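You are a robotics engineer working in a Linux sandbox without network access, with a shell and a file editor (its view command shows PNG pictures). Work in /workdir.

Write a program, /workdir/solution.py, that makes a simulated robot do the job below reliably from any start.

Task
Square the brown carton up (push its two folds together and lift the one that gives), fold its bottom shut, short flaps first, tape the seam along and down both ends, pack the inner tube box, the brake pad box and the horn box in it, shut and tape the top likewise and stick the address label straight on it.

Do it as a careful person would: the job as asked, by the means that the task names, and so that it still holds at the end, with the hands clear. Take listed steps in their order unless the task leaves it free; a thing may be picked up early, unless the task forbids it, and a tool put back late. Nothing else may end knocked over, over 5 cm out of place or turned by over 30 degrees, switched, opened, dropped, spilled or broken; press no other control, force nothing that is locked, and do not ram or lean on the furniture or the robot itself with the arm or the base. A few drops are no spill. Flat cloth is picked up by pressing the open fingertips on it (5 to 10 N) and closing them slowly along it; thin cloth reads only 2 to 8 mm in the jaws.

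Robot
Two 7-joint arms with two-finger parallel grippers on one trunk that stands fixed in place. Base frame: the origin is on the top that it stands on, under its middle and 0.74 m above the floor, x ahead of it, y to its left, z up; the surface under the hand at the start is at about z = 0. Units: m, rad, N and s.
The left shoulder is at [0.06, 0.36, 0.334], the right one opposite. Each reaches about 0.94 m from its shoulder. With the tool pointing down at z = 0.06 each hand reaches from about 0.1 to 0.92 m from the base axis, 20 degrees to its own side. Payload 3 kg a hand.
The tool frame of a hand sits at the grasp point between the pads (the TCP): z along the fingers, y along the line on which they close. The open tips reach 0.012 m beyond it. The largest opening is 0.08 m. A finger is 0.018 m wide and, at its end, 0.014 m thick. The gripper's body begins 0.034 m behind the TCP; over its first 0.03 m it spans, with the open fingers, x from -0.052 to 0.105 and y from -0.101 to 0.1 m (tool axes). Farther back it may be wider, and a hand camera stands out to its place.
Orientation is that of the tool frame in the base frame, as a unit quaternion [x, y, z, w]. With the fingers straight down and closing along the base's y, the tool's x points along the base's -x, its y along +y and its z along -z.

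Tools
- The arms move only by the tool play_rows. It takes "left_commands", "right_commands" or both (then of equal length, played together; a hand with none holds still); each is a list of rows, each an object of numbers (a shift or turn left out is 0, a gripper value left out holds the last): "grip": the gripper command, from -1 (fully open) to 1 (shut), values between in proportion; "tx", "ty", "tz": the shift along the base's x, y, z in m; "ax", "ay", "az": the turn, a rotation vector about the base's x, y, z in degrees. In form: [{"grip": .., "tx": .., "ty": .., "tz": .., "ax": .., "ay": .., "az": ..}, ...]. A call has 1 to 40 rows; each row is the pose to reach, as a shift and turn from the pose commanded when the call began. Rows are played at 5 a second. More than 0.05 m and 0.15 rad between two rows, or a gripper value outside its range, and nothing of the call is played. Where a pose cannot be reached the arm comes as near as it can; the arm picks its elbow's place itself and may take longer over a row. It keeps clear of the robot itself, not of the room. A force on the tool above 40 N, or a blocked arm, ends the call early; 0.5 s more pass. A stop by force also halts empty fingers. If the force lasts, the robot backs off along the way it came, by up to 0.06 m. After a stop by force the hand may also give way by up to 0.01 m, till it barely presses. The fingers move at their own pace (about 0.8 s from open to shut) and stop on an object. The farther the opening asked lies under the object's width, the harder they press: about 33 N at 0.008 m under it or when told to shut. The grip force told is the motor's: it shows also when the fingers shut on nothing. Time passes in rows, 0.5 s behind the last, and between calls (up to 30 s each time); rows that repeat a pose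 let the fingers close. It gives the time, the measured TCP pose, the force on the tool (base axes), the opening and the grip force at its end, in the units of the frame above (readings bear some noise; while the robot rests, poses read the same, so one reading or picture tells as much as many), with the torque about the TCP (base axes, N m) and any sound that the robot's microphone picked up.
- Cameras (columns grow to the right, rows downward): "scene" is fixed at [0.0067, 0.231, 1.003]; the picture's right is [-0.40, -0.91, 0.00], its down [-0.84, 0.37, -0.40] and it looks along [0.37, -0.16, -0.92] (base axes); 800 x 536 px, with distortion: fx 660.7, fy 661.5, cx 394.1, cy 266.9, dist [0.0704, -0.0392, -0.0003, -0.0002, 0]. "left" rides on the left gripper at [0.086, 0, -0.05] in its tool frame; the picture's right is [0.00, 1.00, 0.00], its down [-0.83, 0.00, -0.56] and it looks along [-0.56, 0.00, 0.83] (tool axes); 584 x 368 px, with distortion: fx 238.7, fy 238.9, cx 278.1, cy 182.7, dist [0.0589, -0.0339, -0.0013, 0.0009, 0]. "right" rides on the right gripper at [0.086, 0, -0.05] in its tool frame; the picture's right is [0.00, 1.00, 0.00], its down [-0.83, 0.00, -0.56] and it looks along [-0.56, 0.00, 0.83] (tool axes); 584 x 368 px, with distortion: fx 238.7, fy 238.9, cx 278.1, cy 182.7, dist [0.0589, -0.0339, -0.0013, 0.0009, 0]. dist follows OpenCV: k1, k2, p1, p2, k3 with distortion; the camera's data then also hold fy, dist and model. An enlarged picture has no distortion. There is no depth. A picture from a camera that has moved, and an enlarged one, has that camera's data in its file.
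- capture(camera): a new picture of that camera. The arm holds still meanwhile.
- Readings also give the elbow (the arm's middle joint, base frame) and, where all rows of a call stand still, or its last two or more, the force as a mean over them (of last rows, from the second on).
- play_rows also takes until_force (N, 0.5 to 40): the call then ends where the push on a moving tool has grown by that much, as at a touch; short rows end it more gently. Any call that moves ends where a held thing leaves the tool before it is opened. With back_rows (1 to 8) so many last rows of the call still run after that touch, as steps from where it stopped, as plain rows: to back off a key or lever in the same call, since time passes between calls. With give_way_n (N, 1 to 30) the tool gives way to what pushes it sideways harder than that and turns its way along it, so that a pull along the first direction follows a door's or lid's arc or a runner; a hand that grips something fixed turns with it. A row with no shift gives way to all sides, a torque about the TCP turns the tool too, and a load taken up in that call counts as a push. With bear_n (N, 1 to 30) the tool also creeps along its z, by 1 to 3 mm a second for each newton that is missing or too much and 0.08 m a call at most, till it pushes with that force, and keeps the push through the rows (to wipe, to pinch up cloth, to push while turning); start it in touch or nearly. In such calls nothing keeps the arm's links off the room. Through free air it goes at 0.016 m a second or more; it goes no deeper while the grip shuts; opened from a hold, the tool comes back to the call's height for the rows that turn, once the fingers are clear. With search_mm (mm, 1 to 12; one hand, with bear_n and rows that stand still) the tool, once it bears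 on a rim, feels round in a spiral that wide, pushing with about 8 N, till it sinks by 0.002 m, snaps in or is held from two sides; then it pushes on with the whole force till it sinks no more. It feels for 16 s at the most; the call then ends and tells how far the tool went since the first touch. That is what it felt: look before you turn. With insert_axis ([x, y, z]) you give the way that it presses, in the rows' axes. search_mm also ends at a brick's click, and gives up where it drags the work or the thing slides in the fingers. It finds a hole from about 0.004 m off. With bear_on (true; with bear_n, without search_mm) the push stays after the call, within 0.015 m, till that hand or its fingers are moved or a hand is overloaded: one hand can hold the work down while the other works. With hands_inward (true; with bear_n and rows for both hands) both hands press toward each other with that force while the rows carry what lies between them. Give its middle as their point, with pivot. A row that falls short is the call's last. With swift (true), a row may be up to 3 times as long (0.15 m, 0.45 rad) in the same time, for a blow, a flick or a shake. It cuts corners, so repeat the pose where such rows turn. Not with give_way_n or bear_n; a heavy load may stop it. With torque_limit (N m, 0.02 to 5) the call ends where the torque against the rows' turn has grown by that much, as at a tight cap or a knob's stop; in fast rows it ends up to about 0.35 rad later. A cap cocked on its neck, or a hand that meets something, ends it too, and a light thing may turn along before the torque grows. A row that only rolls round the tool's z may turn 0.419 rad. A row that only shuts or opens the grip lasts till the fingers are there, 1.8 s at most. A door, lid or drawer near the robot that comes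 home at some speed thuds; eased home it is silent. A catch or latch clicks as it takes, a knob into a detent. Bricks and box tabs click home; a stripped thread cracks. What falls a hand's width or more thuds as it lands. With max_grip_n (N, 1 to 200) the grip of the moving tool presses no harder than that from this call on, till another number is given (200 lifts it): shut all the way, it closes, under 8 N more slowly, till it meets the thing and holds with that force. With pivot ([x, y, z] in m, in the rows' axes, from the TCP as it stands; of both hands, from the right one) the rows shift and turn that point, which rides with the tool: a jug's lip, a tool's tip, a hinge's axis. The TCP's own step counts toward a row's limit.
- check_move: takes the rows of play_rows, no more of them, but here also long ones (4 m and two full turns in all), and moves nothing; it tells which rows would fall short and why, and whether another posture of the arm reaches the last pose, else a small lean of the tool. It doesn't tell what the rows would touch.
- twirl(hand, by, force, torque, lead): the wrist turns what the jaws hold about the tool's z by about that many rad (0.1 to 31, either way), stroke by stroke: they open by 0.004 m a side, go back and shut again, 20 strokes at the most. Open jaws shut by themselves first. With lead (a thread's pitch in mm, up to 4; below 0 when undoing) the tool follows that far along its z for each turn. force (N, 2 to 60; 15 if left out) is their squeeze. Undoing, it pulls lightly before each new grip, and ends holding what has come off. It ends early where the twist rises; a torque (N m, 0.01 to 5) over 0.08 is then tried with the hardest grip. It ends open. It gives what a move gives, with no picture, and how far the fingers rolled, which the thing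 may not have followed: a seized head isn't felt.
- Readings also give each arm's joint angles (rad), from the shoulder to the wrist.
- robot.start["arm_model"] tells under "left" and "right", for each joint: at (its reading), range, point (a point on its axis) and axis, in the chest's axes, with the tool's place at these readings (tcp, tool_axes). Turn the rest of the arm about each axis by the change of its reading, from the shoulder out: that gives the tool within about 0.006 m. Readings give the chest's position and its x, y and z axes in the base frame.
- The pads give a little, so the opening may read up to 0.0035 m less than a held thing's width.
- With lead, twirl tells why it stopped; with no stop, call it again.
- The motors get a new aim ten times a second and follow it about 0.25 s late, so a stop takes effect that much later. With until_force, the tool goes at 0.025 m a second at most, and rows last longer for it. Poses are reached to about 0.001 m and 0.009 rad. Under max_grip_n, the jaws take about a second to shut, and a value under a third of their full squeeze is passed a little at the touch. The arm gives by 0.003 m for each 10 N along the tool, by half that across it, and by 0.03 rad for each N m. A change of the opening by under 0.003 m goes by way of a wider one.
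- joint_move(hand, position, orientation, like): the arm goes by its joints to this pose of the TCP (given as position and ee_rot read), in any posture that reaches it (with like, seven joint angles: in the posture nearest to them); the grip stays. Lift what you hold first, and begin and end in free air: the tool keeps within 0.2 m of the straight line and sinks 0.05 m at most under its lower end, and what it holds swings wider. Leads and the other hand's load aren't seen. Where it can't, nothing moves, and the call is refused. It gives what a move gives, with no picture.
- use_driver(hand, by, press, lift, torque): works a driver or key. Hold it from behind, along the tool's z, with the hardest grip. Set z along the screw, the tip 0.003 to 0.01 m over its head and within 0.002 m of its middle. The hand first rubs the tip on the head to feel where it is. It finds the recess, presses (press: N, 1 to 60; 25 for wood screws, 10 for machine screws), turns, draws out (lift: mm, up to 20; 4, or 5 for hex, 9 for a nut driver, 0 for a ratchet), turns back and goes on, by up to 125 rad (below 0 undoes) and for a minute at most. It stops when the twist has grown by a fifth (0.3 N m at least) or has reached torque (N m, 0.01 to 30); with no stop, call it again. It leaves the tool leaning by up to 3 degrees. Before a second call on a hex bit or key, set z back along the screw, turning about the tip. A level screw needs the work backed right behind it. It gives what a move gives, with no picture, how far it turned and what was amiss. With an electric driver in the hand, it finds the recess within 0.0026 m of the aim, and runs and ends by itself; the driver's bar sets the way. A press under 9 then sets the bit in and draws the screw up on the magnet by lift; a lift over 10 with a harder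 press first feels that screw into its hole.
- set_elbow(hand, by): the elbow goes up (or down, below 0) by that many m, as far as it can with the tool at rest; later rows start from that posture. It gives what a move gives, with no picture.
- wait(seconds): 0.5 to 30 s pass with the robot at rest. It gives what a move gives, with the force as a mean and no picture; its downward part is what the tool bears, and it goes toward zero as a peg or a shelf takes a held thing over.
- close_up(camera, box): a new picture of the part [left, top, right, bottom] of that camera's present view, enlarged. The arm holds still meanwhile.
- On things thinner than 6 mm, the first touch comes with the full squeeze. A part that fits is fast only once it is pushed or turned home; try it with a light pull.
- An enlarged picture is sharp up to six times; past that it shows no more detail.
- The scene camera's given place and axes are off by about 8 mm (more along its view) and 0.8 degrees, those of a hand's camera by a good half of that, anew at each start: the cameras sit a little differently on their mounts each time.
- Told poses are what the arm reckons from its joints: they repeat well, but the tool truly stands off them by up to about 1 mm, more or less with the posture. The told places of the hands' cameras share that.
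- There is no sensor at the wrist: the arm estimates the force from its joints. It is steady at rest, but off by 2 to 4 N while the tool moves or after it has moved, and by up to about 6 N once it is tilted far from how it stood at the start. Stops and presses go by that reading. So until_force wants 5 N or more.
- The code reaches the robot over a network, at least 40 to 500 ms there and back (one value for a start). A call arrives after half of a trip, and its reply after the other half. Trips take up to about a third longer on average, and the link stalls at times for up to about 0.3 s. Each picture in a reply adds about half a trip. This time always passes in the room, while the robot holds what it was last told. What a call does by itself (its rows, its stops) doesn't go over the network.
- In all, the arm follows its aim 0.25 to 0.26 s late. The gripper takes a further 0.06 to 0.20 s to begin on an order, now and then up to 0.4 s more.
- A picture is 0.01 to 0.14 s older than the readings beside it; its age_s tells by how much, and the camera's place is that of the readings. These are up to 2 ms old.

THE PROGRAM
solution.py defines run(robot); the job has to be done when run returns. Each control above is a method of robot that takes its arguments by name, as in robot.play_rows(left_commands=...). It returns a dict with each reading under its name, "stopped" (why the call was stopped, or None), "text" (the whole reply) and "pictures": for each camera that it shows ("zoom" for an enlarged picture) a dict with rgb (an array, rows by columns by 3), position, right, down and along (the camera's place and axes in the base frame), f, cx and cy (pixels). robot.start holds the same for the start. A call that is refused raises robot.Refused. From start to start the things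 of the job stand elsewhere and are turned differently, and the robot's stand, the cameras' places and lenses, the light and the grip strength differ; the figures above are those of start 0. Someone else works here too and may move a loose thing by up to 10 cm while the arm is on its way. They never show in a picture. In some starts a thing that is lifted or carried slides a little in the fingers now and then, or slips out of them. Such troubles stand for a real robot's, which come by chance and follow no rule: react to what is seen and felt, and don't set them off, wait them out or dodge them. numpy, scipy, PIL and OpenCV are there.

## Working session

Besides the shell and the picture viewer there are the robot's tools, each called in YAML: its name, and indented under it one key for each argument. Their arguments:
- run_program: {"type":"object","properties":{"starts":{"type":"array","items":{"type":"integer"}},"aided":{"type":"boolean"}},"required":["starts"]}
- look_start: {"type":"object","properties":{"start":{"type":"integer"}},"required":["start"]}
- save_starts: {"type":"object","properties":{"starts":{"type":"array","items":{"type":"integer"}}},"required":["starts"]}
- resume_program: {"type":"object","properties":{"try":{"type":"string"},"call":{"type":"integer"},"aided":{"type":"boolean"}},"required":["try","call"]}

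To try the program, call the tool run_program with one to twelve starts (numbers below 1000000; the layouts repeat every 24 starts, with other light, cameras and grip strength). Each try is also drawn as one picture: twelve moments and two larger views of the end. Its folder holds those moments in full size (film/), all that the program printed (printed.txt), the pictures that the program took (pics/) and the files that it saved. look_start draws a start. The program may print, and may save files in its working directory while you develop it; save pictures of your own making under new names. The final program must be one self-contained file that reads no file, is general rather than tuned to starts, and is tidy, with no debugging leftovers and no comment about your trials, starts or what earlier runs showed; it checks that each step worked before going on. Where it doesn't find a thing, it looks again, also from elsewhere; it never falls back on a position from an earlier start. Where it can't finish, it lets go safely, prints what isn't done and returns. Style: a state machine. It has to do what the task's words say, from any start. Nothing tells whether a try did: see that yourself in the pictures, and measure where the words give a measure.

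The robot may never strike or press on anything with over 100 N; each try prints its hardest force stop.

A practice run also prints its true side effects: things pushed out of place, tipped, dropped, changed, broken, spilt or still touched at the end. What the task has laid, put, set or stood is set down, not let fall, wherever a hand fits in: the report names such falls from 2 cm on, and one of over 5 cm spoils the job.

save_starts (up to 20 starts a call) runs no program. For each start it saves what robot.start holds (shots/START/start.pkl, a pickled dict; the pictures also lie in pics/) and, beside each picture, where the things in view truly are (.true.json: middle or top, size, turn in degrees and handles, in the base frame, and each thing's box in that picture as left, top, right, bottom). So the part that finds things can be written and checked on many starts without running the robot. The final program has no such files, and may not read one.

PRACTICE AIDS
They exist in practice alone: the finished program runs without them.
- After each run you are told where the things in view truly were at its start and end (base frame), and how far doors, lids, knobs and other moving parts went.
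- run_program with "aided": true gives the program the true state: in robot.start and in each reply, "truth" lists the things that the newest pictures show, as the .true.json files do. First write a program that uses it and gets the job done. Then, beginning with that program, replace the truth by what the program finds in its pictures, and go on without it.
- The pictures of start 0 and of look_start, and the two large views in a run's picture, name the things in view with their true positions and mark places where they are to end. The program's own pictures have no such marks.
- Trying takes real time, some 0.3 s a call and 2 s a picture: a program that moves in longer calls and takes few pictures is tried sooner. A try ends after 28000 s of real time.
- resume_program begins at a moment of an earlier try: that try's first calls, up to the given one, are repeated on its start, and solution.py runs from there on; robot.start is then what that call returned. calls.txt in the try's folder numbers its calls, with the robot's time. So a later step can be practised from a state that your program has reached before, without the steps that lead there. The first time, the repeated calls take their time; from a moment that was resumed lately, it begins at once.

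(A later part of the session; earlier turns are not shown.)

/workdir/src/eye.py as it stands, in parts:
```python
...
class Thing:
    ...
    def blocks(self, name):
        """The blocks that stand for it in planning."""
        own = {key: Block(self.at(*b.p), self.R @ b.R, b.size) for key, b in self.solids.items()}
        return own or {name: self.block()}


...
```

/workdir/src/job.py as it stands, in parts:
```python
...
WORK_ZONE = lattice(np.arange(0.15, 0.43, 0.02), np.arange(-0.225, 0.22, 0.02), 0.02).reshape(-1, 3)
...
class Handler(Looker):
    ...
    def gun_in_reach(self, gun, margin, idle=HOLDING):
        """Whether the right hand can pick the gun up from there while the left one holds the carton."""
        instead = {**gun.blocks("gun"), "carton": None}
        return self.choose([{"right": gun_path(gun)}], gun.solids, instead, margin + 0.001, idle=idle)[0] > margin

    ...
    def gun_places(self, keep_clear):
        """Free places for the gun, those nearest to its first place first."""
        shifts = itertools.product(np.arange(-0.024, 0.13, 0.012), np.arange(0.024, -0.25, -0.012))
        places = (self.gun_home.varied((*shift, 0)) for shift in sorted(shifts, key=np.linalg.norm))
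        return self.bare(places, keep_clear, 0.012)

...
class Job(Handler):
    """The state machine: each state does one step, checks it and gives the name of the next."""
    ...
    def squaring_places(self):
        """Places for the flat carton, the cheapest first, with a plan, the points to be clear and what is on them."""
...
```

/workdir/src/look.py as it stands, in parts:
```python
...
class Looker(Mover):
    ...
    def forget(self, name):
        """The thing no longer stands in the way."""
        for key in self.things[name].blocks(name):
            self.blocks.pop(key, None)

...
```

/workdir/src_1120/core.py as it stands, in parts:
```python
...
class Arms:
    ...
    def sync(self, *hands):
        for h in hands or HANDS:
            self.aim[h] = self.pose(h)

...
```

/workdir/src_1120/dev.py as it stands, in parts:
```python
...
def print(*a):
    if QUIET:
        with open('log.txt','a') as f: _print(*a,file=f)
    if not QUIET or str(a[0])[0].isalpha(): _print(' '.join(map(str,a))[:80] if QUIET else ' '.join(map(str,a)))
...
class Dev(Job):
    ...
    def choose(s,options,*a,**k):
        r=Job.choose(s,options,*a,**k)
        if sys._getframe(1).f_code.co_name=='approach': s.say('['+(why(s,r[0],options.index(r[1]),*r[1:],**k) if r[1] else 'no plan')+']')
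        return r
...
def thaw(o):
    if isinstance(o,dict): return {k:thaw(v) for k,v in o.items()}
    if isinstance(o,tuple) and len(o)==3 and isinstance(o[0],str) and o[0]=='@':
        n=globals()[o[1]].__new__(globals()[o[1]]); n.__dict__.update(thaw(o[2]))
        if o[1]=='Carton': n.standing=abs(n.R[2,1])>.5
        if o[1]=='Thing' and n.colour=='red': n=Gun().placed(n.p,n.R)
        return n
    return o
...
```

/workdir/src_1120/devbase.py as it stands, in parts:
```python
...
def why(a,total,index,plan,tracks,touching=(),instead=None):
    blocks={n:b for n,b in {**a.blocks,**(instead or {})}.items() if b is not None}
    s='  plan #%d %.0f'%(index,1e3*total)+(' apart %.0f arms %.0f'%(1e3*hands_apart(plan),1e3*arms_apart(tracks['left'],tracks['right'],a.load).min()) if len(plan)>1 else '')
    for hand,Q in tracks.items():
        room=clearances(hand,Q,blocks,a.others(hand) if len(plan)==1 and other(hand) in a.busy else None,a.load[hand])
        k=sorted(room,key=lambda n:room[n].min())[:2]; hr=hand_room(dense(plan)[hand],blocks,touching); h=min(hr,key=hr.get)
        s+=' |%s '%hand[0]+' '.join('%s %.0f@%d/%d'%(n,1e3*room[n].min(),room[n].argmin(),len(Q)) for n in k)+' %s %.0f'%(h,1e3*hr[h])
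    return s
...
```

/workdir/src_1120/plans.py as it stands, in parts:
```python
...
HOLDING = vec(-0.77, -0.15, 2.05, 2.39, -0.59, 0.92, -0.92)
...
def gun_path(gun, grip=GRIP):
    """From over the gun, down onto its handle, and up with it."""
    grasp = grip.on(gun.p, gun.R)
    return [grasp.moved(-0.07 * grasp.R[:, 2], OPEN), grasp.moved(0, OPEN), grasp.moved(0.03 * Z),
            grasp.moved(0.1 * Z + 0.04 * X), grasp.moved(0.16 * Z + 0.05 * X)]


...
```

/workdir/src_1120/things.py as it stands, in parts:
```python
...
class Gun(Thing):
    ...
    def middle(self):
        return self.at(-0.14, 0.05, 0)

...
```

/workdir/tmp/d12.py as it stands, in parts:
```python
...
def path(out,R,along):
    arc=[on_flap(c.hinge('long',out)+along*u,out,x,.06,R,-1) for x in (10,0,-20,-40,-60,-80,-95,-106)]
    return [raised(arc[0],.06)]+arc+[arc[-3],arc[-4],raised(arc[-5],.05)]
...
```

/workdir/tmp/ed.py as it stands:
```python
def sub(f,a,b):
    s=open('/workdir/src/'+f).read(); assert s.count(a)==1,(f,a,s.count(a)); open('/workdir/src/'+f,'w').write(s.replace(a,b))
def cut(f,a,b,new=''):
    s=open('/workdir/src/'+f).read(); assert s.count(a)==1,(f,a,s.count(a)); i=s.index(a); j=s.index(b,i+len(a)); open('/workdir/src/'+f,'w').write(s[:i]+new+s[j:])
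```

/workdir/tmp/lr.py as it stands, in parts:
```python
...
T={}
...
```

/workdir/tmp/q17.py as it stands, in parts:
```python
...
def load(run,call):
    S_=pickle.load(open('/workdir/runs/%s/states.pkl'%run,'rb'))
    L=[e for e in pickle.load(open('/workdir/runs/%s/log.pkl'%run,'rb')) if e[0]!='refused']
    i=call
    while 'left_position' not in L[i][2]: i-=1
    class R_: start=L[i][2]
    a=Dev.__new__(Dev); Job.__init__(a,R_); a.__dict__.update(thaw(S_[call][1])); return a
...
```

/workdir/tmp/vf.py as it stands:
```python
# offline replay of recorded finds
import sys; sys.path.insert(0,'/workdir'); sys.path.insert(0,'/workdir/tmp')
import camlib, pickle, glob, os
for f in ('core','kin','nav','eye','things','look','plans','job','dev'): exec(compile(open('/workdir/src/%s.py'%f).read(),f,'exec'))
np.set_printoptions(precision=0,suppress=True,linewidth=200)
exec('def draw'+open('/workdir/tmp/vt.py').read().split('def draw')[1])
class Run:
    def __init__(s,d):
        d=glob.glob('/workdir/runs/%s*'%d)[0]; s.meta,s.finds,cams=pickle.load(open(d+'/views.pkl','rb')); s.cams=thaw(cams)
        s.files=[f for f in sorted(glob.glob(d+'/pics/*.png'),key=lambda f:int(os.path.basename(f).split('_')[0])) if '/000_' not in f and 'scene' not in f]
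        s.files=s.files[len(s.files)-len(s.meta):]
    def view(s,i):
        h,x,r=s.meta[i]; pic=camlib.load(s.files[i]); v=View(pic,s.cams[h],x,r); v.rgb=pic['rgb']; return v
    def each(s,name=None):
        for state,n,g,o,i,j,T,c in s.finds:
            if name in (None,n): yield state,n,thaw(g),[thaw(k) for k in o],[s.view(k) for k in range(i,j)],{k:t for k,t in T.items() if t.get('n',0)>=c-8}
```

run_program:
  starts: [164]
  aided: true

```text
start 164: the program ran to its end; ended at 239 s after 102 calls; force stops 0; side effects: none; picture: runs/073_start164/film.png
truly, at the start (base frame, m): inner tube box middle [0.232, 0.418, 0.025], turned -167.0 degrees; brown carton inside top [0.198, 0.206, 0.084], turned -64.0 degrees; brake pad box middle [0.292, 0.529, 0.015], turned 178.0 degrees; horn box middle [0.337, 0.623, 0.023], turned 80.0 degrees; address label middle [0.434, 0.455, 0.075], turned -103.0 degrees; carton leaflet middle [0.596, 0.135, 0.133], turned -98.0 degrees; label feeder middle [0.459, 0.449, 0.038], turned -103.0 degrees; brown carton back top flap middle [0.391, 0.123, 0.011], turned to 0.0 degrees (shut 90.0, open 0.0); brown carton back wall middle [0.309, 0.082, 0.011], turned to 178.0 degrees (shut 90.0, open 0.0); brown carton back bottom flap middle [0.227, 0.042, 0.011], turned to 0.0 degrees (shut 90.0, open 0.0); brown carton left top flap middle [0.3, 0.296, 0.008], turned to 0.0 degrees (shut 90.0, open 0.0); brown carton front top flap middle [0.319, 0.266, 0.002], turned to 0.0 degrees (shut 90.0, open 0.0); red tape gun middle [0.221, -0.188, 0.029], turned -4.0 degrees; brown carton left wall middle [0.222, 0.257, 0.008], turned to 2.0 degrees (shut 90.0, open 0.0); brown carton front bottom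 flap middle [0.156, 0.185, 0.002], turned to 0.0 degrees (shut 90.0, open 0.0)
truly, at the end (base frame, m): brown carton inside top [0.198, 0.206, 0.084], turned -64.0 degrees; brake pad box middle [0.292, 0.529, 0.015], turned 178.0 degrees; horn box middle [0.337, 0.623, 0.023], turned 80.0 degrees; address label middle [0.434, 0.455, 0.075], turned -103.0 degrees; red tape gun middle [0.32, -0.198, 0.029], turned 30.0 degrees; brown carton right bottom flap middle [0.246, 0.012, 0.005], turned to -0.0 degrees (shut 90.0, open 0.0); brown carton right wall middle [0.324, 0.051, 0.005], turned to 2.0 degrees (shut 90.0, open 0.0); brown carton back bottom flap middle [0.227, 0.042, 0.011], turned to 0.0 degrees (shut 90.0, open 0.0); brown carton back wall middle [0.309, 0.082, 0.011], turned to 178.0 degrees (shut 90.0, open 0.0); brown carton right top flap middle [0.403, 0.09, 0.005], turned to -0.0 degrees (shut 90.0, open 0.0); brown carton back top flap middle [0.391, 0.123, 0.011], turned to 0.0 degrees (shut 90.0, open 0.0); label feeder middle [0.459, 0.449, 0.038], turned -103.0 degrees; brown carton front bottom flap middle [0.156, 0.185, 0.002], turned to 0.0 degrees (shut 90.0, open 0.0)
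truly, parts that move: brown carton back top flap turns from 90 (shut) to 0 (open) degrees: 0 at the start, 0 to 0 on the way, 0 at the end; brown carton back wall turns from 90 (shut) to 0 (open) degrees: 178 at the start, 178 to 178 on the way, 178 at the end; brown carton back bottom flap turns from 90 (shut) to 0 (open) degrees: 0 at the start, 0 to 0 on the way, 0 at the end; brown carton left top flap turns from 90 (shut) to 0 (open) degrees: 0 at the start, 0 to 0 on the way, 0 at the end; brown carton front top flap turns from 90 (shut) to 0 (open) degrees: 0 at the start, 0 to 0 on the way, 0 at the end; brown carton left wall turns from 90 (shut) to 0 (open) degrees: 2 at the start, 2 to 2 on the way, 2 at the end; brown carton front bottom flap turns from 90 (shut) to 0 (open) degrees: 0 at the start, 0 to 0 on the way, 0 at the end; brown carton right wall turns from 90 (shut) to 0 (open) degrees: 2 at the start, 2 to 2 on the way, 2 at the end
0 survey: ends[-44.  75.]
30 make_room: inner err(-0.6,0.4,-0) m0.89 [#7 15] l-inne w50.8 put[19. 60.]
50 make_room: gun err(-3.0,0.4,-0) m0.90 [#0 18] l-gun w21.8 hw20.3(x3.1 z-0.4 a-0.2) hw20.4(x2.3 z-0.4 a-0.5) put[ 28. -19.]
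76 make_room: gun err(-1.8,0.1,0) m0.90 [#0 18] r-gun w21.8 hw21.0(x1.8 z0.2 a-0.1) hw20.8(x2.0 z-0.2 a-0.3) put[ 30. -23.]
make_room: there is no good place for the gun
CRASH RuntimeError('no recovery')
```

```bash
cd /workdir/tmp && cat > k1.py <<'E'
from vf import *
import dry
def job(run,call):
    d=glob.glob('/workdir/runs/%s*'%run)[0]
    S=pickle.load(open(d+'/states.pkl','rb')); L=pickle.load(open(d+'/log.pkl','rb'))
    L=[e for e in L if e[0]!='refused']
    class Rb: pass
    r=Rb(); r.start={}
    for e in L[:call+1]: r.start.update(e[2])
    a=Job(r); a.__dict__.update(thaw(S[call][1])); a.sync(); return a
if __name__=='__main__':
  for run in ('073_start164','071_start140'):
    a=job(run,76); print(a.ends,a.gun_home.middle*1e3,math.degrees(a.gun_home.yaw))
    a.forget('gun')
    for place,plan,points,blocking in a.squaring_places()[:1]: keep=np.concatenate([points,WORK_ZONE]); print(place.p*1e3,blocking)
    for p in a.gun_places(keep):
        ins={**p.blocks('gun'),'carton':None}
        r=a.choose([{'right':gun_path(p)}],p.solids,ins,.03,idle=HOLDING)
        print(p.middle*1e3,'%.1f'%(1e3*r[0]), r[1] and why(a,0,0,*r[1:],touching=p.solids,instead=ins))
E
python3 k1.py
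```

```text
[np.float64(-0.4392696362824221), np.float64(0.7548757236007281)] [ 220. -189.   29.] -4.140804489557627
[330.  45.   7.] ['gun']
[ 220. -309.   29.] -1000.0 None
[ 208. -309.   29.] -1000.0 None
[ 232. -309.   29.] -1000.0 None
[ 196. -309.   29.] -1000.0 None
[ 244. -309.   29.] -1000.0 None
[ 256. -309.   29.] -1000.0 None
[ 268. -309.   29.] -1000.0 None
[ 220. -321.   29.] -1000.0 None
[ 208. -321.   29.] -1000.0 None
[ 232. -321.   29.] -1000.0 None
[ 196. -321.   29.] -1000.0 None
[ 244. -321.   29.] -1000.0 None
[ 280. -309.   29.] -1000.0 None
[ 256. -321.   29.] -1000.0 None
[ 292. -309.   29.] -1000.0 None
[ 268. -321.   29.] -1000.0 None
[ 220. -333.   29.] -1000.0 None
[ 208. -333.   29.] -1000.0 None
[ 232. -333.   29.] -1000.0 None
[ 280. -321.   29.] -1000.0 None
[ 196. -333.   29.] -1000.0 None
[ 244. -333.   29.] -1000.0 None
[ 304. -309.   29.] -1000.0 None
[ 256. -333.   29.] -1000.0 None
[ 292. -321.   29.] -1000.0 None
[ 268. -333.   29.] -1000.0 None
[ 316. -309.   29.] -20.4 #0 0 |r joints -7@3/9
[ 220. -345.   29.] -1000.0 None
[ 280. -333.   29.] -1000.0 None
[ 208. -345.   29.] -1000.0 None
[ 232. -345.   29.] -1000.0 None
[ 304. -321.   29.] -1000.0 None
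[ 196. -345.   29.] -1000.0 None
[ 244. -345.   29.] -1000.0 None
[ 256. -345.   29.] -1000.0 None
[ 292. -333.   29.] -1000.0 None
[ 328. -309.   29.] -17.1 #0 0 |r joints -0@3/9
[ 268. -345.   29.] -1000.0 None
[ 316. -321.   29.] -12.0 #0 0 |r joints -4@3/9
[ 304. -333.   29.] -1000.0 None
[ 280. -345.   29.] -1000.0 None
[ 220. -357.   29.] -1000.0 None
[ 208. -357.   29.] -1000.0 None
[ 232. -357.   29.] -1000.0 None
[ 196. -357.   29.] -1000.0 None
[ 244. -357.   29.] -1000.0 None
[ 340. -309.   29.] -1.2 #0 0 |r joints -1@3/9
[ 328. -321.   29.] -8.0 #0 0 |r joints 3@3/9
[ 256. -357.   29.] -1000.0 None
[ 292. -345.   29.] -1000.0 None
[ 316. -333.   29.] -8.8 #0 0 |r joints -2@3/9
[ 268. -357.   29.] -1000.0 None
[ 304. -345.   29.] -1000.0 None
[ 280. -357.   29.] -1000.0 None
[ 340. -321.   29.] -2.2 #0 0 |r joints -2@3/9
[ 220. -369.   29.] -1000.0 None
[ 328. -333.   29.] -3.4 #0 0 |r joints 5@3/9
[ 208. -369.   29.] -1000.0 None
[ 232. -369.   29.] -1000.0 None
[ 196. -369.   29.] -1000.0 None
[ 244. -369.   29.] -1000.0 None
[ 292. -357.   29.] -1000.0 None
[ 316. -345.   29.] -13.5 #0 0 |r joints 0@3/9
[ 256. -369.   29.] -1000.0 None
[ 268. -369.   29.] -1000.0 None
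[ 340. -333.   29.] 2.4 #0 0 |r joints 12@3/9
[ 304. -357.   29.] -1000.0 None
[ 280. -369.   29.] -1000.0 None
[ 328. -345.   29.] -0.2 #0 0 |r joints -0@3/9
[ 316. -357.   29.] -4.7 #0 0 |r joints -5@3/9
[ 292. -369.   29.] -1000.0 None
[ 340. -345.   29.] 7.9 #0 0 |r joints 8@3/9
[ 304. -369.   29.] -1000.0 None
[ 328. -357.   29.] 3.0 #0 0 |r joints 3@3/9
[ 316. -369.   29.] -1.6 #0 0 |r joints -2@3/9
[ 340. -357.   29.] 10.8 #0 0 |r joints 11@3/9
[ 328. -369.   29.] 5.9 #0 0 |r joints 6@3/9
[ 340. -369.   29.] 13.5 #0 0 |r joints 14@3/9
[np.float64(-0.43902997920107134), np.float64(0.7573326744952461)] [ 220. -188.   29.] -4.364871257099674
[330.  45.   7.] ['gun']
[ 220. -308.   29.] -1000.0 None
[ 208. -308.   29.] -1000.0 None
[ 232. -308.   29.] -1000.0 None
[ 196. -308.   29.] -1000.0 None
[ 244. -308.   29.] -1000.0 None
[ 256. -308.   29.] -1000.0 None
[ 268. -308.   29.] -1000.0 None
[ 220. -320.   29.] -1000.0 None
[ 208. -320.   29.] -1000.0 None
[ 232. -320.   29.] -1000.0 None
[ 196. -320.   29.] -1000.0 None
[ 244. -320.   29.] -1000.0 None
[ 280. -308.   29.] -1000.0 None
[ 256. -320.   29.] -1000.0 None
[ 292. -308.   29.] -1000.0 None
[ 268. -320.   29.] -1000.0 None
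[ 220. -332.   29.] -1000.0 None
[ 208. -332.   29.] -1000.0 None
[ 232. -332.   29.] -1000.0 None
[ 280. -320.   29.] -1000.0 None
[ 196. -332.   29.] -1000.0 None
[ 244. -332.   29.] -1000.0 None
[ 304. -308.   29.] -1000.0 None
[ 256. -332.   29.] -1000.0 None
[ 292. -320.   29.] -1000.0 None
[ 268. -332.   29.] -1000.0 None
[ 316. -308.   29.] -20.9 #0 0 |r joints -6@3/9
[ 220. -344.   29.] -1000.0 None
[ 280. -332.   29.] -1000.0 None
[ 208. -344.   29.] -1000.0 None
[ 232. -344.   29.] -1000.0 None
[ 304. -320.   29.] -1000.0 None
[ 196. -344.   29.] -1000.0 None
[ 244. -344.   29.] -1000.0 None
[ 256. -344.   29.] -1000.0 None
[ 292. -332.   29.] -1000.0 None
[ 328. -308.   29.] -7.1 #0 0 |r joints -7@3/9
[ 268. -344.   29.] -1000.0 None
[ 316. -320.   29.] -12.5 #0 0 |r joints -3@3/9
[ 304. -332.   29.] -1000.0 None
[ 280. -344.   29.] -1000.0 None
[ 220. -356.   29.] -1000.0 None
[ 208. -356.   29.] -1000.0 None
[ 232. -356.   29.] -1000.0 None
[ 196. -356.   29.] -1000.0 None
[ 244. -356.   29.] -1000.0 None
[ 340. -308.   29.] -1.0 #0 0 |r joints -1@3/9
[ 328. -320.   29.] -8.2 #0 0 |r joints 4@3/9
[ 256. -356.   29.] -1000.0 None
[ 292. -344.   29.] -1000.0 None
[ 316. -332.   29.] -10.7 #0 0 |r joints -1@3/9
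[ 268. -356.   29.] -1000.0 None
[ 304. -344.   29.] -1000.0 None
[ 280. -356.   29.] -1000.0 None
[ 340. -320.   29.] -2.1 #0 0 |r joints -2@3/9
[ 220. -368.   29.] -1000.0 None
[ 328. -332.   29.] -5.2 #0 0 |r joints 6@3/9
[ 208. -368.   29.] -1000.0 None
[ 232. -368.   29.] -1000.0 None
[ 196. -368.   29.] -1000.0 None
[ 244. -368.   29.] -1000.0 None
[ 292. -356.   29.] -1000.0 None
[ 316. -344.   29.] -9.1 #0 0 |r joints -7@3/9
[ 256. -368.   29.] -1000.0 None
[ 268. -368.   29.] -1000.0 None
[ 340. -332.   29.] 2.9 #0 0 |r joints 6@3/9
[ 304. -356.   29.] -1000.0 None
[ 280. -368.   29.] -1000.0 None
[ 328. -344.   29.] 0.6 #0 0 |r joints 1@3/9
[ 316. -356.   29.] -3.9 #0 0 |r joints -4@3/9
[ 292. -368.   29.] -1000.0 None
[ 340. -344.   29.] 8.6 #0 0 |r joints 9@3/9
[ 304. -368.   29.] -1000.0 None
[ 328. -356.   29.] 3.7 #0 0 |r joints 4@3/9
[ 316. -368.   29.] -1.0 #0 0 |r joints -1@3/9
[ 340. -356.   29.] 11.4 #0 0 |r joints 11@3/9
[ 328. -368.   29.] 6.5 #0 0 |r joints 7@3/9
[ 340. -368.   29.] 14.1 #0 0 |r joints 14@3/9
```

```bash
cd /workdir/tmp && python3 - <<'E'
from ed import *
sub('job.py',"np.arange(-0.024, 0.13, 0.012), np.arange(0.024, -0.25, -0.012)","np.arange(-0.024, 0.25, 0.012), np.arange(0.024, -0.25, -0.012)")
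E
cat > k2.py <<'E'
from k1 import *
import time
for d in sys.argv[1:]:
    S=pickle.load(open('/workdir/runs/%s/states.pkl'%d,'rb'))
    call=sorted(S)[1]
    a=job(d,call); t=time.time()
    keep=WORK_ZONE
    for place,plan,points,blocking in a.squaring_places()[:1]: keep=np.concatenate([points,WORK_ZONE])
    a.forget('gun')
    easy=list(itertools.islice((p for p in a.gun_places(keep) if a.gun_in_reach(p,.014)),12))
    print(d,int(d.split('start')[1])%24,'home',a.gun_home.middle[:2]*1e3,round(math.degrees(a.gun_home.yaw)),'end %.0f'%(1e3*a.ends[0]),len(easy),easy and easy[0].middle[:2]*1e3,easy and easy[-1].middle[:2]*1e3,'%.0fs'%(time.time()-t))
E
cd ../runs; python3 - <<'E' > ../tmp/lst.txt
import glob,os,pickle
best={}
for d in sorted(glob.glob('0[67]*_start*')):
    if os.path.exists(d+'/states.pkl') and os.path.exists(d+'/log.pkl'):
        S=pickle.load(open(d+'/states.pkl','rb'))
        if 0 in S and len(S)>2: best[int(d.split('start')[1])%24]=d
print(*[best[k] for k in sorted(best)])
E
cd ../tmp; cat lst.txt; time (cat lst.txt | OMP_NUM_THREADS=1 xargs -P 2 -n 3 python3 -u k2.py 2>&1 | tail -40)
```

```text
068_start0 068_start1 067_start2 068_start3 067_start4 068_start5 065_start6 068_start7 071_start128 068_start9 068_start10 067_start11 071_start132 071_start133 071_start134 071_start135 071_start136 071_start137 071_start138 071_start139 073_start164 071_start141 071_start142 065_start23
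068_start3 3 home [ 317. -364.] 15 end -630 12 [ 329. -472.] [ 401. -460.] 14s
068_start0 0 home [ 334. -343.] -1 end -641 12 [ 334. -499.] [ 334. -511.] 15s
Traceback (most recent call last):
  File "/workdir/tmp/k2.py", line 6, in <module>
    a=job(d,call); t=time.time()
  File "/workdir/tmp/k1.py", line 10, in job
    a=Job(r); a.__dict__.update(thaw(S[call][1])); a.sync(); return a
                                     ~^^^^^^
KeyError: 31
067_start4 4 home [ 346. -482.] -17 end -750 12 [ 346. -494.] [ 334. -518.] 14s
065_start6 6 home [ 354. -308.] 3 end -632 12 [ 414. -500.] [ 414. -524.] 17s
068_start5 5 home [ 246. -221.] -7 end -541 12 [ 342. -401.] [ 414. -377.] 17s
068_start7 7 home [ 325. -401.] 5 end -630 12 [ 325. -449.] [ 337. -473.] 14s
068_start9 9 home [ 388. -383.] 0 end -641 12 [ 388. -383.] [ 400. -407.] 14s
071_start128 8 home [ 348. -380.] -21 end -642 12 [ 348. -440.] [ 372. -452.] 14s
068_start10 10 home [ 371. -185.] 1 end -436 12 [ 371. -305.] [ 443. -305.] 16s
071_start132 12 home [ 327. -401.] 28 end -637 12 [ 387. -461.] [ 351. -497.] 15s
071_start133 13 home [ 345. -345.] 16 end -634 12 [ 393. -441.] [ 333. -465.] 14s
067_start11 11 home [ 246. -181.] -17 end -429 12 [ 378. -301.] [ 414. -301.] 16s
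071_start134 14 home [ 345. -264.] 15 end -540 12 [ 381. -324.] [ 381. -348.] 15s
071_start135 15 home [ 335. -337.] 8 end -584 12 [ 335. -433.] [ 395. -433.] 15s
071_start138 18 home [ 318. -178.] -15 end -434 12 [ 378. -310.] [ 426. -310.] 16s
071_start136 16 home [ 333. -333.] -13 end -628 12 [ 405. -429.] [ 429. -429.] 16s
071_start139 19 home [ 404. -380.] 1 end -628 12 [ 404. -380.] [ 392. -416.] 14s
071_start137 17 home [ 336. -175.] -18 end -434 12 [ 384. -307.] [ 444. -295.] 16s
071_start141 21 home [ 335. -401.] 14 end -633 12 [ 335. -401.] [ 335. -437.] 14s
073_start164 20 home [ 220. -189.] -4 end -439 12 [ 376. -309.] [ 364. -357.] 17s
071_start142 22 home [ 334. -394.] -23 end -637 12 [ 334. -406.] [ 370. -418.] 15s
065_start23 23 home [ 279. -175.] -13 end -430 12 [ 375. -307.] [ 387. -331.] 17s
real	3m9.534s
user	5m26.512s
sys	0m2.370s
```

```bash
cd /workdir && ls runs/072_start157/pics | wc -l; ls runs/072_start157/pics | tr '\n' ' ' | cut -c1-2500; ls runs/072_start157/film
```

```text
250
000_left.json 000_left.png 000_right.json 000_right.png 000_scene.json 000_scene.png 006_right.json 006_right.png 012_right.json 012_right.png 016_right.json 016_right.png 020_right.json 020_right.png 025_left.json 025_left.png 029_left.json 029_left.png 033_left.json 033_left.png 038_left.json 038_left.png 042_left.json 042_left.png 046_left.json 046_left.png 051_left.json 051_left.png 065_left.json 065_left.png 068_left.json 068_left.png 074_left.json 074_left.png 089_left.json 089_left.png 092_left.json 092_left.png 098_left.json 098_left.png 111_right.json 111_right.png 114_right.json 114_right.png 120_right.json 120_right.png 124_right.json 124_right.png 128_right.json 128_right.png 142_left.json 142_left.png 151_left.json 151_left.png 157_right.json 157_right.png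 164_left.json 164_left.png 166_right.json 166_right.png 180_left.json 180_left.png 187_right.json 187_right.png 195_left.json 195_left.png 197_right.json 197_right.png 209_left.json 209_left.png 216_right.json 216_right.png 224_left.json 224_left.png 226_right.json 226_right.png 236_left.json 236_left.png 242_right.json 242_right.png 247_left.json 247_left.png 249_right.json 249_right.png 258_left.json 258_left.png 262_right.json 262_right.png 271_left.json 271_left.png 273_right.json 273_right.png 290_right.json 290_right.png 294_right.json 294_right.png 298_right.json 298_right.png 301_right.json 301_right.png 305_right.json 305_right.png 309_right.json 309_right.png 314_right.json 314_right.png 319_right.json 319_right.png 352_left.json 352_left.png 358_right.json 358_right.png 362_left.json 362_left.png 365_right.json 365_right.png 372_left.json 372_left.png 374_right.json 374_right.png 385_left.json 385_left.png 390_right.json 390_right.png 394_right.json 394_right.png 404_left.json 404_left.png 412_right.json 412_right.png 419_left.json 419_left.png 421_right.json 421_right.png 431_left.json 431_left.png 437_right.json 437_right.png 444_left.json 444_left.png 446_right.json 446_right.png 454_left.json 454_left.png 458_right.json 458_right.png 461_left.json 461_left.png 464_left.json 464_left.png 470_left.json 470_left.png 481_left.json 481_left.png 489_left.json 489_left.png 497_right.json 497_right.png 500_left.json 500_left.png 505_left.json 505_left.png 510_left.json 510_left.png 526_left.json 526_left.png 534_left.json 534_left.png 541_right.json 541_right.png 544_left.json 544_left.png 550_left.json 550_left.png 555_left.json 555_left.png 562_left.json 562_left.png 570_left.json 5
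00_0s.png
01_35s.png
02_102s.png
03_177s.png
04_270s.png
05_390s.png
06_610s.png
07_844s.png
08_1041s.png
09_1218s.png
10_1502s.png
11_1677s.png
```

```bash
cd /workdir && python3 - <<'E'
import glob,os
for n in (157,163,166,167):
    f=sorted(os.path.basename(p)[:-4] for p in glob.glob('runs/072_start%d/pics/*.png'%n))
    print(n,' '.join(x[:3]+x[4] for x in f[-62:]))
E
```

```text
157 404l 412r 419l 421r 431l 437r 444l 446r 454l 458r 461l 464l 470l 481l 489l 497r 500l 505l 510l 526l 534l 541r 544l 550l 555l 562l 570l 578r 585l 587r 596l 601r 607l 609r 628r 631r 642l 650r 655r 677r 680r 683r 686r 691r 695r 699r 704r 736l 742r 746l 749r 753l 757l 762l 779l 784r 796l 803r 811l 819r 822r 826r
163 469l 477r 486l 488r 497l 502r 510l 512r 519l 523r 526l 529l 533l 541l 549l 555r 558l 561l 566l 579l 587l 594r 597l 603l 607l 615l 623l 631r 639l 641r 649l 655r 661l 663r 682r 685r 695l 703r 709r 729r 732r 737r 742r 746r 750r 754r 759r 794l 800r 803l 806r 809l 812l 816l 834l 839r 851l 859r 867l 873r 878r 882r
166 382l 389r 398l 400r 410l 416r 422l 424r 432l 436r 439l 442l 447l 459l 467l 475r 478l 483l 488l 503l 512l 520r 523l 529l 534l 542l 550l 557r 563l 565r 574l 578r 586l 588r 607r 610r 617l 626r 631r 652r 655r 658r 661r 666r 670r 674r 678r 709l 715r 718l 721r 726l 730l 735l 754l 758r 771l 779r 787l 793r 797r 800r
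167 516l 520r 523l 526l 530l 540l 548l 555r 559l 562l 568l 582l 590l 596r 599l 602l 607l 617l 625l 632r 640l 642r 650l 656r 663l 665r 675l 682r 689l 691r 711r 714r 717r 720r 724r 728r 732r 736r 769l 776r 779l 782r 788l 791l 795l 816l 820r 831l 835r 839l 843r 846r 849r 854l 856r 866l 872r 876r 880r 884r 893r 896r
```

```bash
cd /workdir && python3 - <<'E'
import glob,os
from PIL import Image
rows=[(157,(628,631,642,650)),(163,(682,685,695,703)),(166,(607,610,617,626))]
W=Image.new('RGB',(4*438,3*276))
for i,(n,cs) in enumerate(rows):
    for j,c in enumerate(cs):
        W.paste(Image.open(glob.glob('runs/072_start%d/pics/%03d_*.png'%(n,c))[0]).resize((438,276)),(438*j,276*i))
W.save('tmp/m.png')
f=sorted(os.path.basename(p)[:-4] for p in glob.glob('runs/072_start167/pics/*.png'))
print(' '.join(x[:3]+x[4] for x in f[:-62]))
E
```

```text
000l 000r 000s 006r 012r 016r 020r 026l 030l 034l 039l 046l 051l 057l 071l 075l 080l 088l 092l 096l 109r 112r 118l 122l 127l 138r 141r 146r 150r 154r 166r 178l 186r 191l 194r 208l 214r 220l 222r 234l 240r 246l 248r 256l 262r 268l 270r 277l 282r 291l 293r 311r 314r 322l 329r 334r 354r 357r 360r 363r 368r 372r 376r 382r 415l 422r 425l 428r 434l 437r 448l 454r 458r 467l 474r 482l 484r 494l 500r 506l 508r
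```

View /workdir/tmp/m.png

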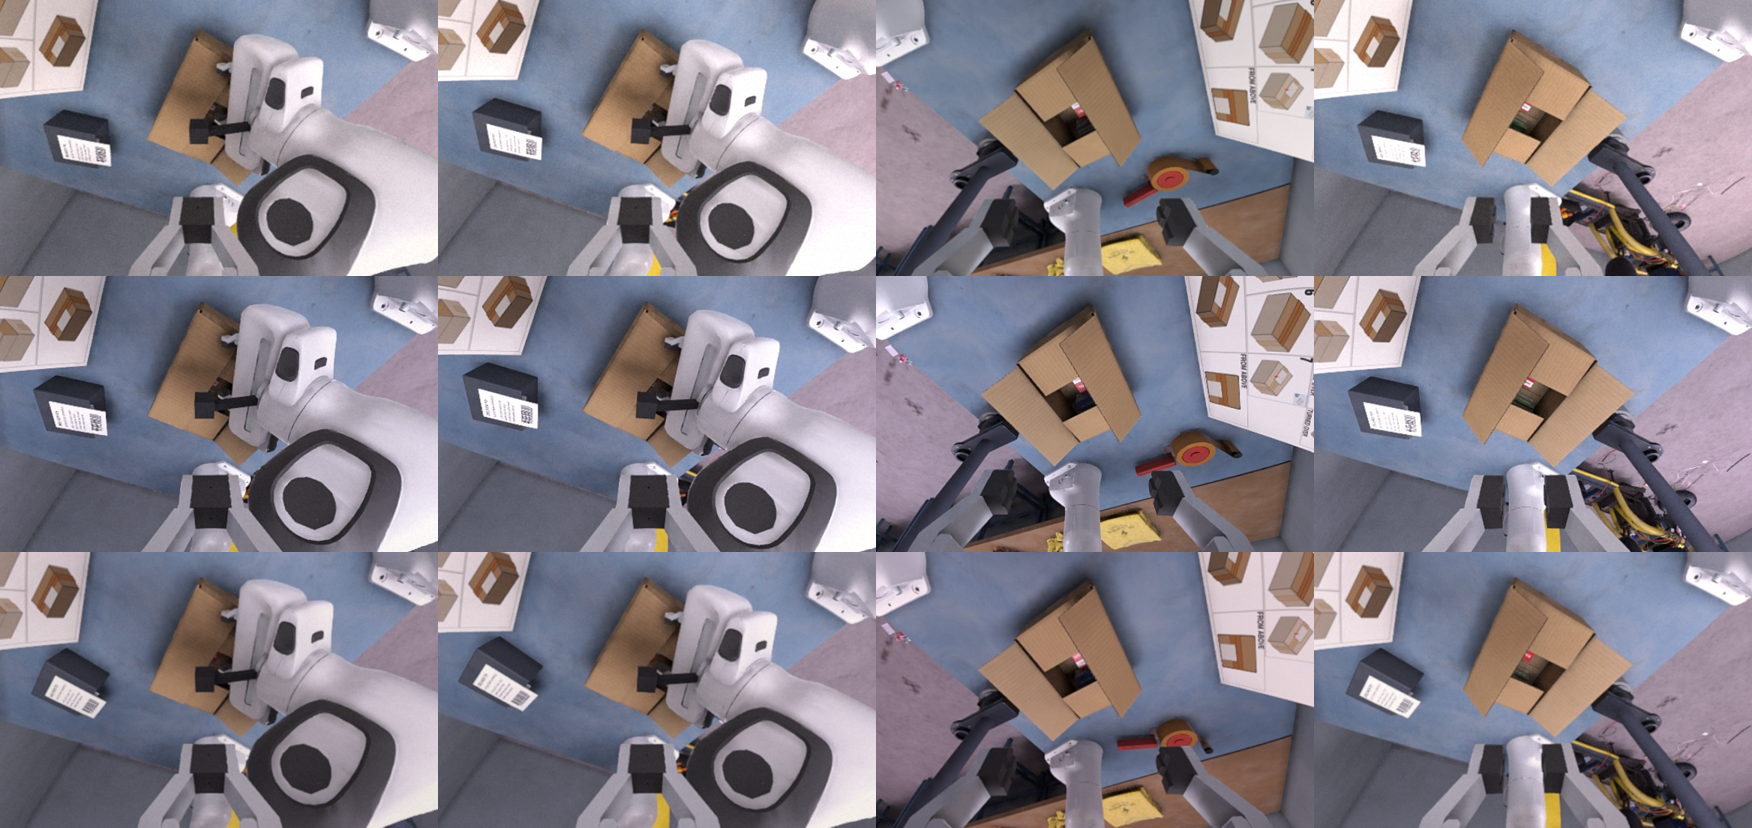

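```bash
cd /workdir/tmp && cat lr.py | head -40; python3 - <<'E'
import pickle,numpy as np
np.set_printoptions(precision=3,suppress=True,linewidth=200)
L=[e for e in pickle.load(open('/workdir/runs/071_start132/log.pkl','rb')) if e[0]!='refused']
for rng in (range(778,806),range(252,266),range(826,842)):
  for i in rng:
    n,k,r=L[i]; T={t['name']:t for t in r.get('truth',[])}
    fl=[(x[13:],T[x]['now']) for x in T if 'flap' in x and ('back' in x or 'front' in x) and ('top' in x)==(i>400)]
    print(i,n,k.get('hand',''),[ (q[0],len(v)) for q,v in k.items() if 'commands' in q],np.array(r.get('left_position',[])),np.round(r.get('left_wrist_force',[])),r.get('left_width'),fl,r.get('heard',''))
  print()
E
```

```text
# usage: lr.py RUN base a b hand [rows]  -> calls a..b (numbers as in calls.txt), carton truth
import pickle,sys,numpy as np
sys.path.insert(0,'/workdir'); import solution as S
np.set_printoptions(precision=0,suppress=True,linewidth=200)
L=[e for e in pickle.load(open('/workdir/runs/%s/log.pkl'%sys.argv[1],'rb')) if e[0]!='refused']; base=int(sys.argv[2]); hs=sys.argv[5].split(',')
T={}
for i,(n,k,r) in enumerate(L):
    for t in r.get('truth',[]): T[t['name']]=t
    if not int(sys.argv[3])<=i+base<=int(sys.argv[4]) or n in ('capture','close_up','check_move'): continue
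    s='%d %s'%(i+base,n[:5])
    for h in hs:
        R=S.Rot.from_quat(r[h+'_ee_rot']).as_matrix()
        s+=' %s%s z%s F%s w%.1f'%(h[0],np.array(r[h+'_position'])*1e3,R[:,2]*100,np.array(r[h+'_wrist_force']),r[h+'_width']*1e3)
    f=S.fit_carton({t['name']:t for t in r.get('truth',[])})
    if f: s+=' C%s %.1f %s'%(f[0]*1e3,np.degrees(np.arctan2(f[1][1,0],f[1][0,0]))+90,f[3][int(f[1][2,1]>0)])
    for nm in sys.argv[6:]:
        s+=' '.join(' %s%s y%s t%s'%(nm,np.array(t['centre'])*1e3,t.get('yaw'),t.get('tilt')) for t in r.get('truth',[]) if nm in t['name'])
    print(' '.join((s+' '+str(r.get('heard',''))+' '+str(r['stopped'] or '')[:80]).replace('.]',']').replace('. ',' ').split()))
778 joint_move left [] [0.067 0.196 0.44 ] [ 1.  2. -1.] 0.0 [('front top flap', -59.7)] 
779 joint_move left [] [0.212 0.187 0.254] [ 0.  1. -2.] 0.0 [('front top flap', -59.7), ('back top flap', -60.6)] 
780 joint_move left [] [ 0.208 -0.     0.201] [0. 1. 0.] 0.0 [('back top flap', -60.6), ('front top flap', -59.7)] 
781 play_rows  [('l', 1), ('r', 1)] [ 0.208 -0.     0.201] [ 1.  1. -0.] 0.0801 [('back top flap', -60.6), ('front top flap', -59.7)] 
782 wait  [] [ 0.208 -0.     0.201] [ 1.  1. -0.] 0.0801 [('back top flap', -60.6), ('front top flap', -59.7)] 
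783 capture  [] [] [] None [('back top flap', -60.6), ('front top flap', -59.7)] 
784 wait  [] [ 0.208 -0.     0.201] [ 1.  1. -0.] 0.0801 [('back top flap', -60.6), ('front top flap', -59.7)] 
785 capture  [] [] [] None [('back top flap', -60.6), ('front top flap', -59.7)] 
786 play_rows  [('l', 11), ('r', 11)] [ 0.207 -0.     0.103] [0. 2. 6.] 0.0801 [('back top flap', -61.6), ('front top flap', -59.7)] 
787 play_rows  [('l', 40), ('r', 40)] [ 0.207 -0.     0.102] [-2.  0.  5.] 0.0799 [('back top flap', -61.6), ('front top flap', -8.7)] 
788 play_rows  [('l', 34), ('r', 34)] [0.207 0.    0.121] [ 1.  1. -1.] 0.0801 [('back top flap', -60.7), ('front top flap', 90.3)] 
789 play_rows  [('l', 5), ('r', 5)] [0.207 0.    0.211] [ 0.  1. -2.] 0.0801 [('front top flap', 90.3), ('back top flap', -60.7)] 
790 joint_move left [] [ 0.195 -0.176  0.259] [-0.  0. -1.] 0.0801 [('front top flap', 90.3), ('back top flap', -60.7)] 
791 joint_move left [] [ 0.143 -0.188  0.262] [0. 2. 0.] 0.0801 [('front top flap', 90.3), ('back top flap', -60.7)] 
792 joint_move left [] [ 0.075 -0.055  0.19 ] [ 2.  1. -1.] 0.0801 [('front top flap', 90.3), ('back top flap', -60.7)] 
793 play_rows  [('l', 1)] [ 0.075 -0.056  0.19 ] [ 2.  1. -1.] 0.0 [('front top flap', 90.3), ('back top flap', -60.7)] 
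794 play_rows  [('l', 4)] [ 0.076 -0.055  0.131] [2. 0. 0.] 0.0 [('front top flap', 90.3), ('back top flap', -60.7)] 
795 play_rows  [('l', 40)] [ 0.201 -0.057  0.171] [ 2. -0. -2.] 0.0 [('front top flap', 90.3), ('back top flap', -48.6)] 
796 play_rows  [('l', 18)] [ 0.228 -0.058  0.123] [ 1. -0. -1.] 0.0 [('front top flap', 90.3), ('back top flap', -48.6)] 
797 play_rows  [('l', 6)] [ 0.262 -0.059  0.123] [ 0.  0. -1.] 0.0801 [('front top flap', 90.3), ('back top flap', -48.6)] 
798 play_rows  [('l', 4)] [ 0.262 -0.058  0.118] [0. 4. 8.] 0.0794 [('front top flap', 90.3), ('back top flap', -48.6)] 
799 play_rows  [('r', 5)] [ 0.262 -0.059  0.118] [1. 4. 8.] 0.0794 [('front top flap', 90.3), ('back top flap', -48.6)] 
800 joint_move right [] [ 0.262 -0.059  0.118] [0. 4. 8.] 0.0794 [('front top flap', 90.3), ('back top flap', -48.6)] 
801 joint_move right [] [ 0.262 -0.059  0.118] [-0.  3.  8.] 0.0794 [('front top flap', 90.3), ('back top flap', -48.6)] 
802 wait  [] [ 0.262 -0.059  0.118] [-0.  4.  8.] 0.0796 [('front top flap', 90.3), ('back top flap', -48.6)] 
803 capture  [] [] [] None [('front top flap', 90.3), ('back top flap', -48.6)] 
804 play_rows  [('r', 1)] [ 0.262 -0.059  0.118] [-0.  3.  8.] 0.0796 [('front top flap', 90.3), ('back top flap', -48.6)] 
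805 wait  [] [ 0.262 -0.059  0.118] [-0.  3.  8.] 0.0794 [('front top flap', 90.3), ('back top flap', -48.6)] 

252 play_rows  [('l', 40), ('r', 40)] [0.21  0.001 0.182] [-2. -1.  4.] 0.0799 [('front bottom flap', -61.4), ('back bottom flap', -9.7)] 
253 play_rows  [('l', 34), ('r', 34)] [0.21  0.002 0.201] [ 0.  1. -0.] 0.0801 [('front bottom flap', -58.4), ('back bottom flap', 90.3)] 
254 play_rows  [('l', 5), ('r', 5)] [0.21  0.002 0.29 ] [ 1.  2. -1.] 0.0801 [('back bottom flap', 90.3), ('front bottom flap', -58.4)] 
255 joint_move left [] [ 0.077 -0.052  0.271] [ 0.  2. -1.] 0.0801 [('back bottom flap', 90.3), ('front bottom flap', -58.4)] 
256 play_rows  [('l', 1)] [ 0.077 -0.052  0.271] [ 1.  2. -1.] 0.0 [('back bottom flap', 90.3), ('front bottom flap', -58.4)] 
257 play_rows  [('l', 4)] [ 0.078 -0.052  0.21 ] [-1.  1. -2.] 0.0 [('back bottom flap', 90.3), ('front bottom flap', -58.4)] 
258 play_rows  [('l', 40)] [ 0.202 -0.055  0.25 ] [-3.  3.  1.] 0.0 [('back bottom flap', 90.3), ('front bottom flap', 30.0)] 
259 play_rows  [('l', 18)] [ 0.23  -0.057  0.204] [-3.  3.  3.] 0.0 [('front bottom flap', 82.7), ('back bottom flap', 90.3)] 
260 play_rows  [('l', 6)] [ 0.263 -0.058  0.204] [-4. -1.  3.] 0.0801 [('back bottom flap', 90.3), ('front bottom flap', 84.2)] 
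261 play_rows  [('l', 4)] [ 0.263 -0.058  0.198] [-5.  2.  8.] 0.0801 [('back bottom flap', 90.3), ('front bottom flap', 90.3)] 
262 play_rows  [('r', 5)] [ 0.264 -0.058  0.198] [-2.  1.  9.] 0.0801 [('front bottom flap', 90.3), ('back bottom flap', 90.3)] 
263 joint_move right [] [ 0.264 -0.058  0.198] [-2.  2.  9.] 0.0801 [('front bottom flap', 90.3), ('back bottom flap', 90.3)] 
264 joint_move right [] [ 0.264 -0.058  0.198] [-2.  2.  9.] 0.0801 [('front bottom flap', 90.3), ('back bottom flap', 90.3)] 
265 wait  [] [ 0.264 -0.058  0.198] [-2.  1.  9.] 0.0801 [('front bottom flap', 90.3), ('back bottom flap', 90.3)] 

826 play_rows  [('r', 2)] [0.484 0.55  0.415] [ 1.  1. -0.] 0.0801 [('front top flap', 90.3), ('back top flap', -48.6)] 
827 joint_move left [] [ 0.359 -0.108  0.606] [1. 0. 0.] 0.0801 [('front top flap', 90.3), ('back top flap', -48.6)] 
828 joint_move left [] [ 0.074 -0.036  0.542] [1. 1. 0.] 0.0801 [('front top flap', 90.3), ('back top flap', -48.6)] 
829 joint_move left [] [ 0.124 -0.1    0.355] [-0.  2. -1.] 0.0801 [('front top flap', 90.3), ('back top flap', -48.6)] 
830 joint_move left [] [ 0.285 -0.135  0.242] [-0.  0.  0.] 0.0801 [('front top flap', 90.3), ('back top flap', -48.7)] 
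831 joint_move left [] [ 0.133 -0.122  0.214] [ 2.  1. -0.] 0.0801 [('front top flap', 90.3), ('back top flap', -48.7)] 
832 joint_move left [] [ 0.076 -0.056  0.191] [ 2.  2. -2.] 0.0801 [('front top flap', 90.3), ('back top flap', -48.7)] 
833 play_rows  [('l', 1)] [ 0.077 -0.057  0.191] [ 0.  1. -1.] 0.0 [('front top flap', 90.3), ('back top flap', -48.7)] 
834 play_rows  [('l', 4)] [ 0.077 -0.056  0.131] [ 1.  1. -0.] 0.0 [('front top flap', 90.3), ('back top flap', -48.7)] 
835 play_rows  [('l', 40)] [ 0.202 -0.057  0.171] [-1.  2.  2.] 0.0 [('back top flap', 33.2), ('front top flap', 90.3)] 
836 play_rows  [('l', 18)] [ 0.229 -0.059  0.124] [-5.  2.  3.] 0.0 [('back top flap', 84.2), ('front top flap', 90.3)] 
837 play_rows  [('l', 6)] [ 0.263 -0.059  0.124] [-2. -1.  1.] 0.0797 [('front top flap', 90.3), ('back top flap', 85.4)] 
838 play_rows  [('l', 4)] [ 0.263 -0.059  0.119] [-2.  3. 12.] 0.0794 [('front top flap', 90.3), ('back top flap', 90.3)] 
839 play_rows  [('r', 5)] [ 0.263 -0.059  0.119] [-2.  4. 12.] 0.0794 [('back top flap', 90.3), ('front top flap', 90.3)] 
840 joint_move right [] [ 0.263 -0.059  0.119] [-3.  3. 12.] 0.0794 [('back top flap', 90.3), ('front top flap', 90.3)] 
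841 joint_move right [] [ 0.263 -0.059  0.119] [-3.  3. 12.] 0.0796 [('back top flap', 90.3), ('front top flap', 90.3)] 
```

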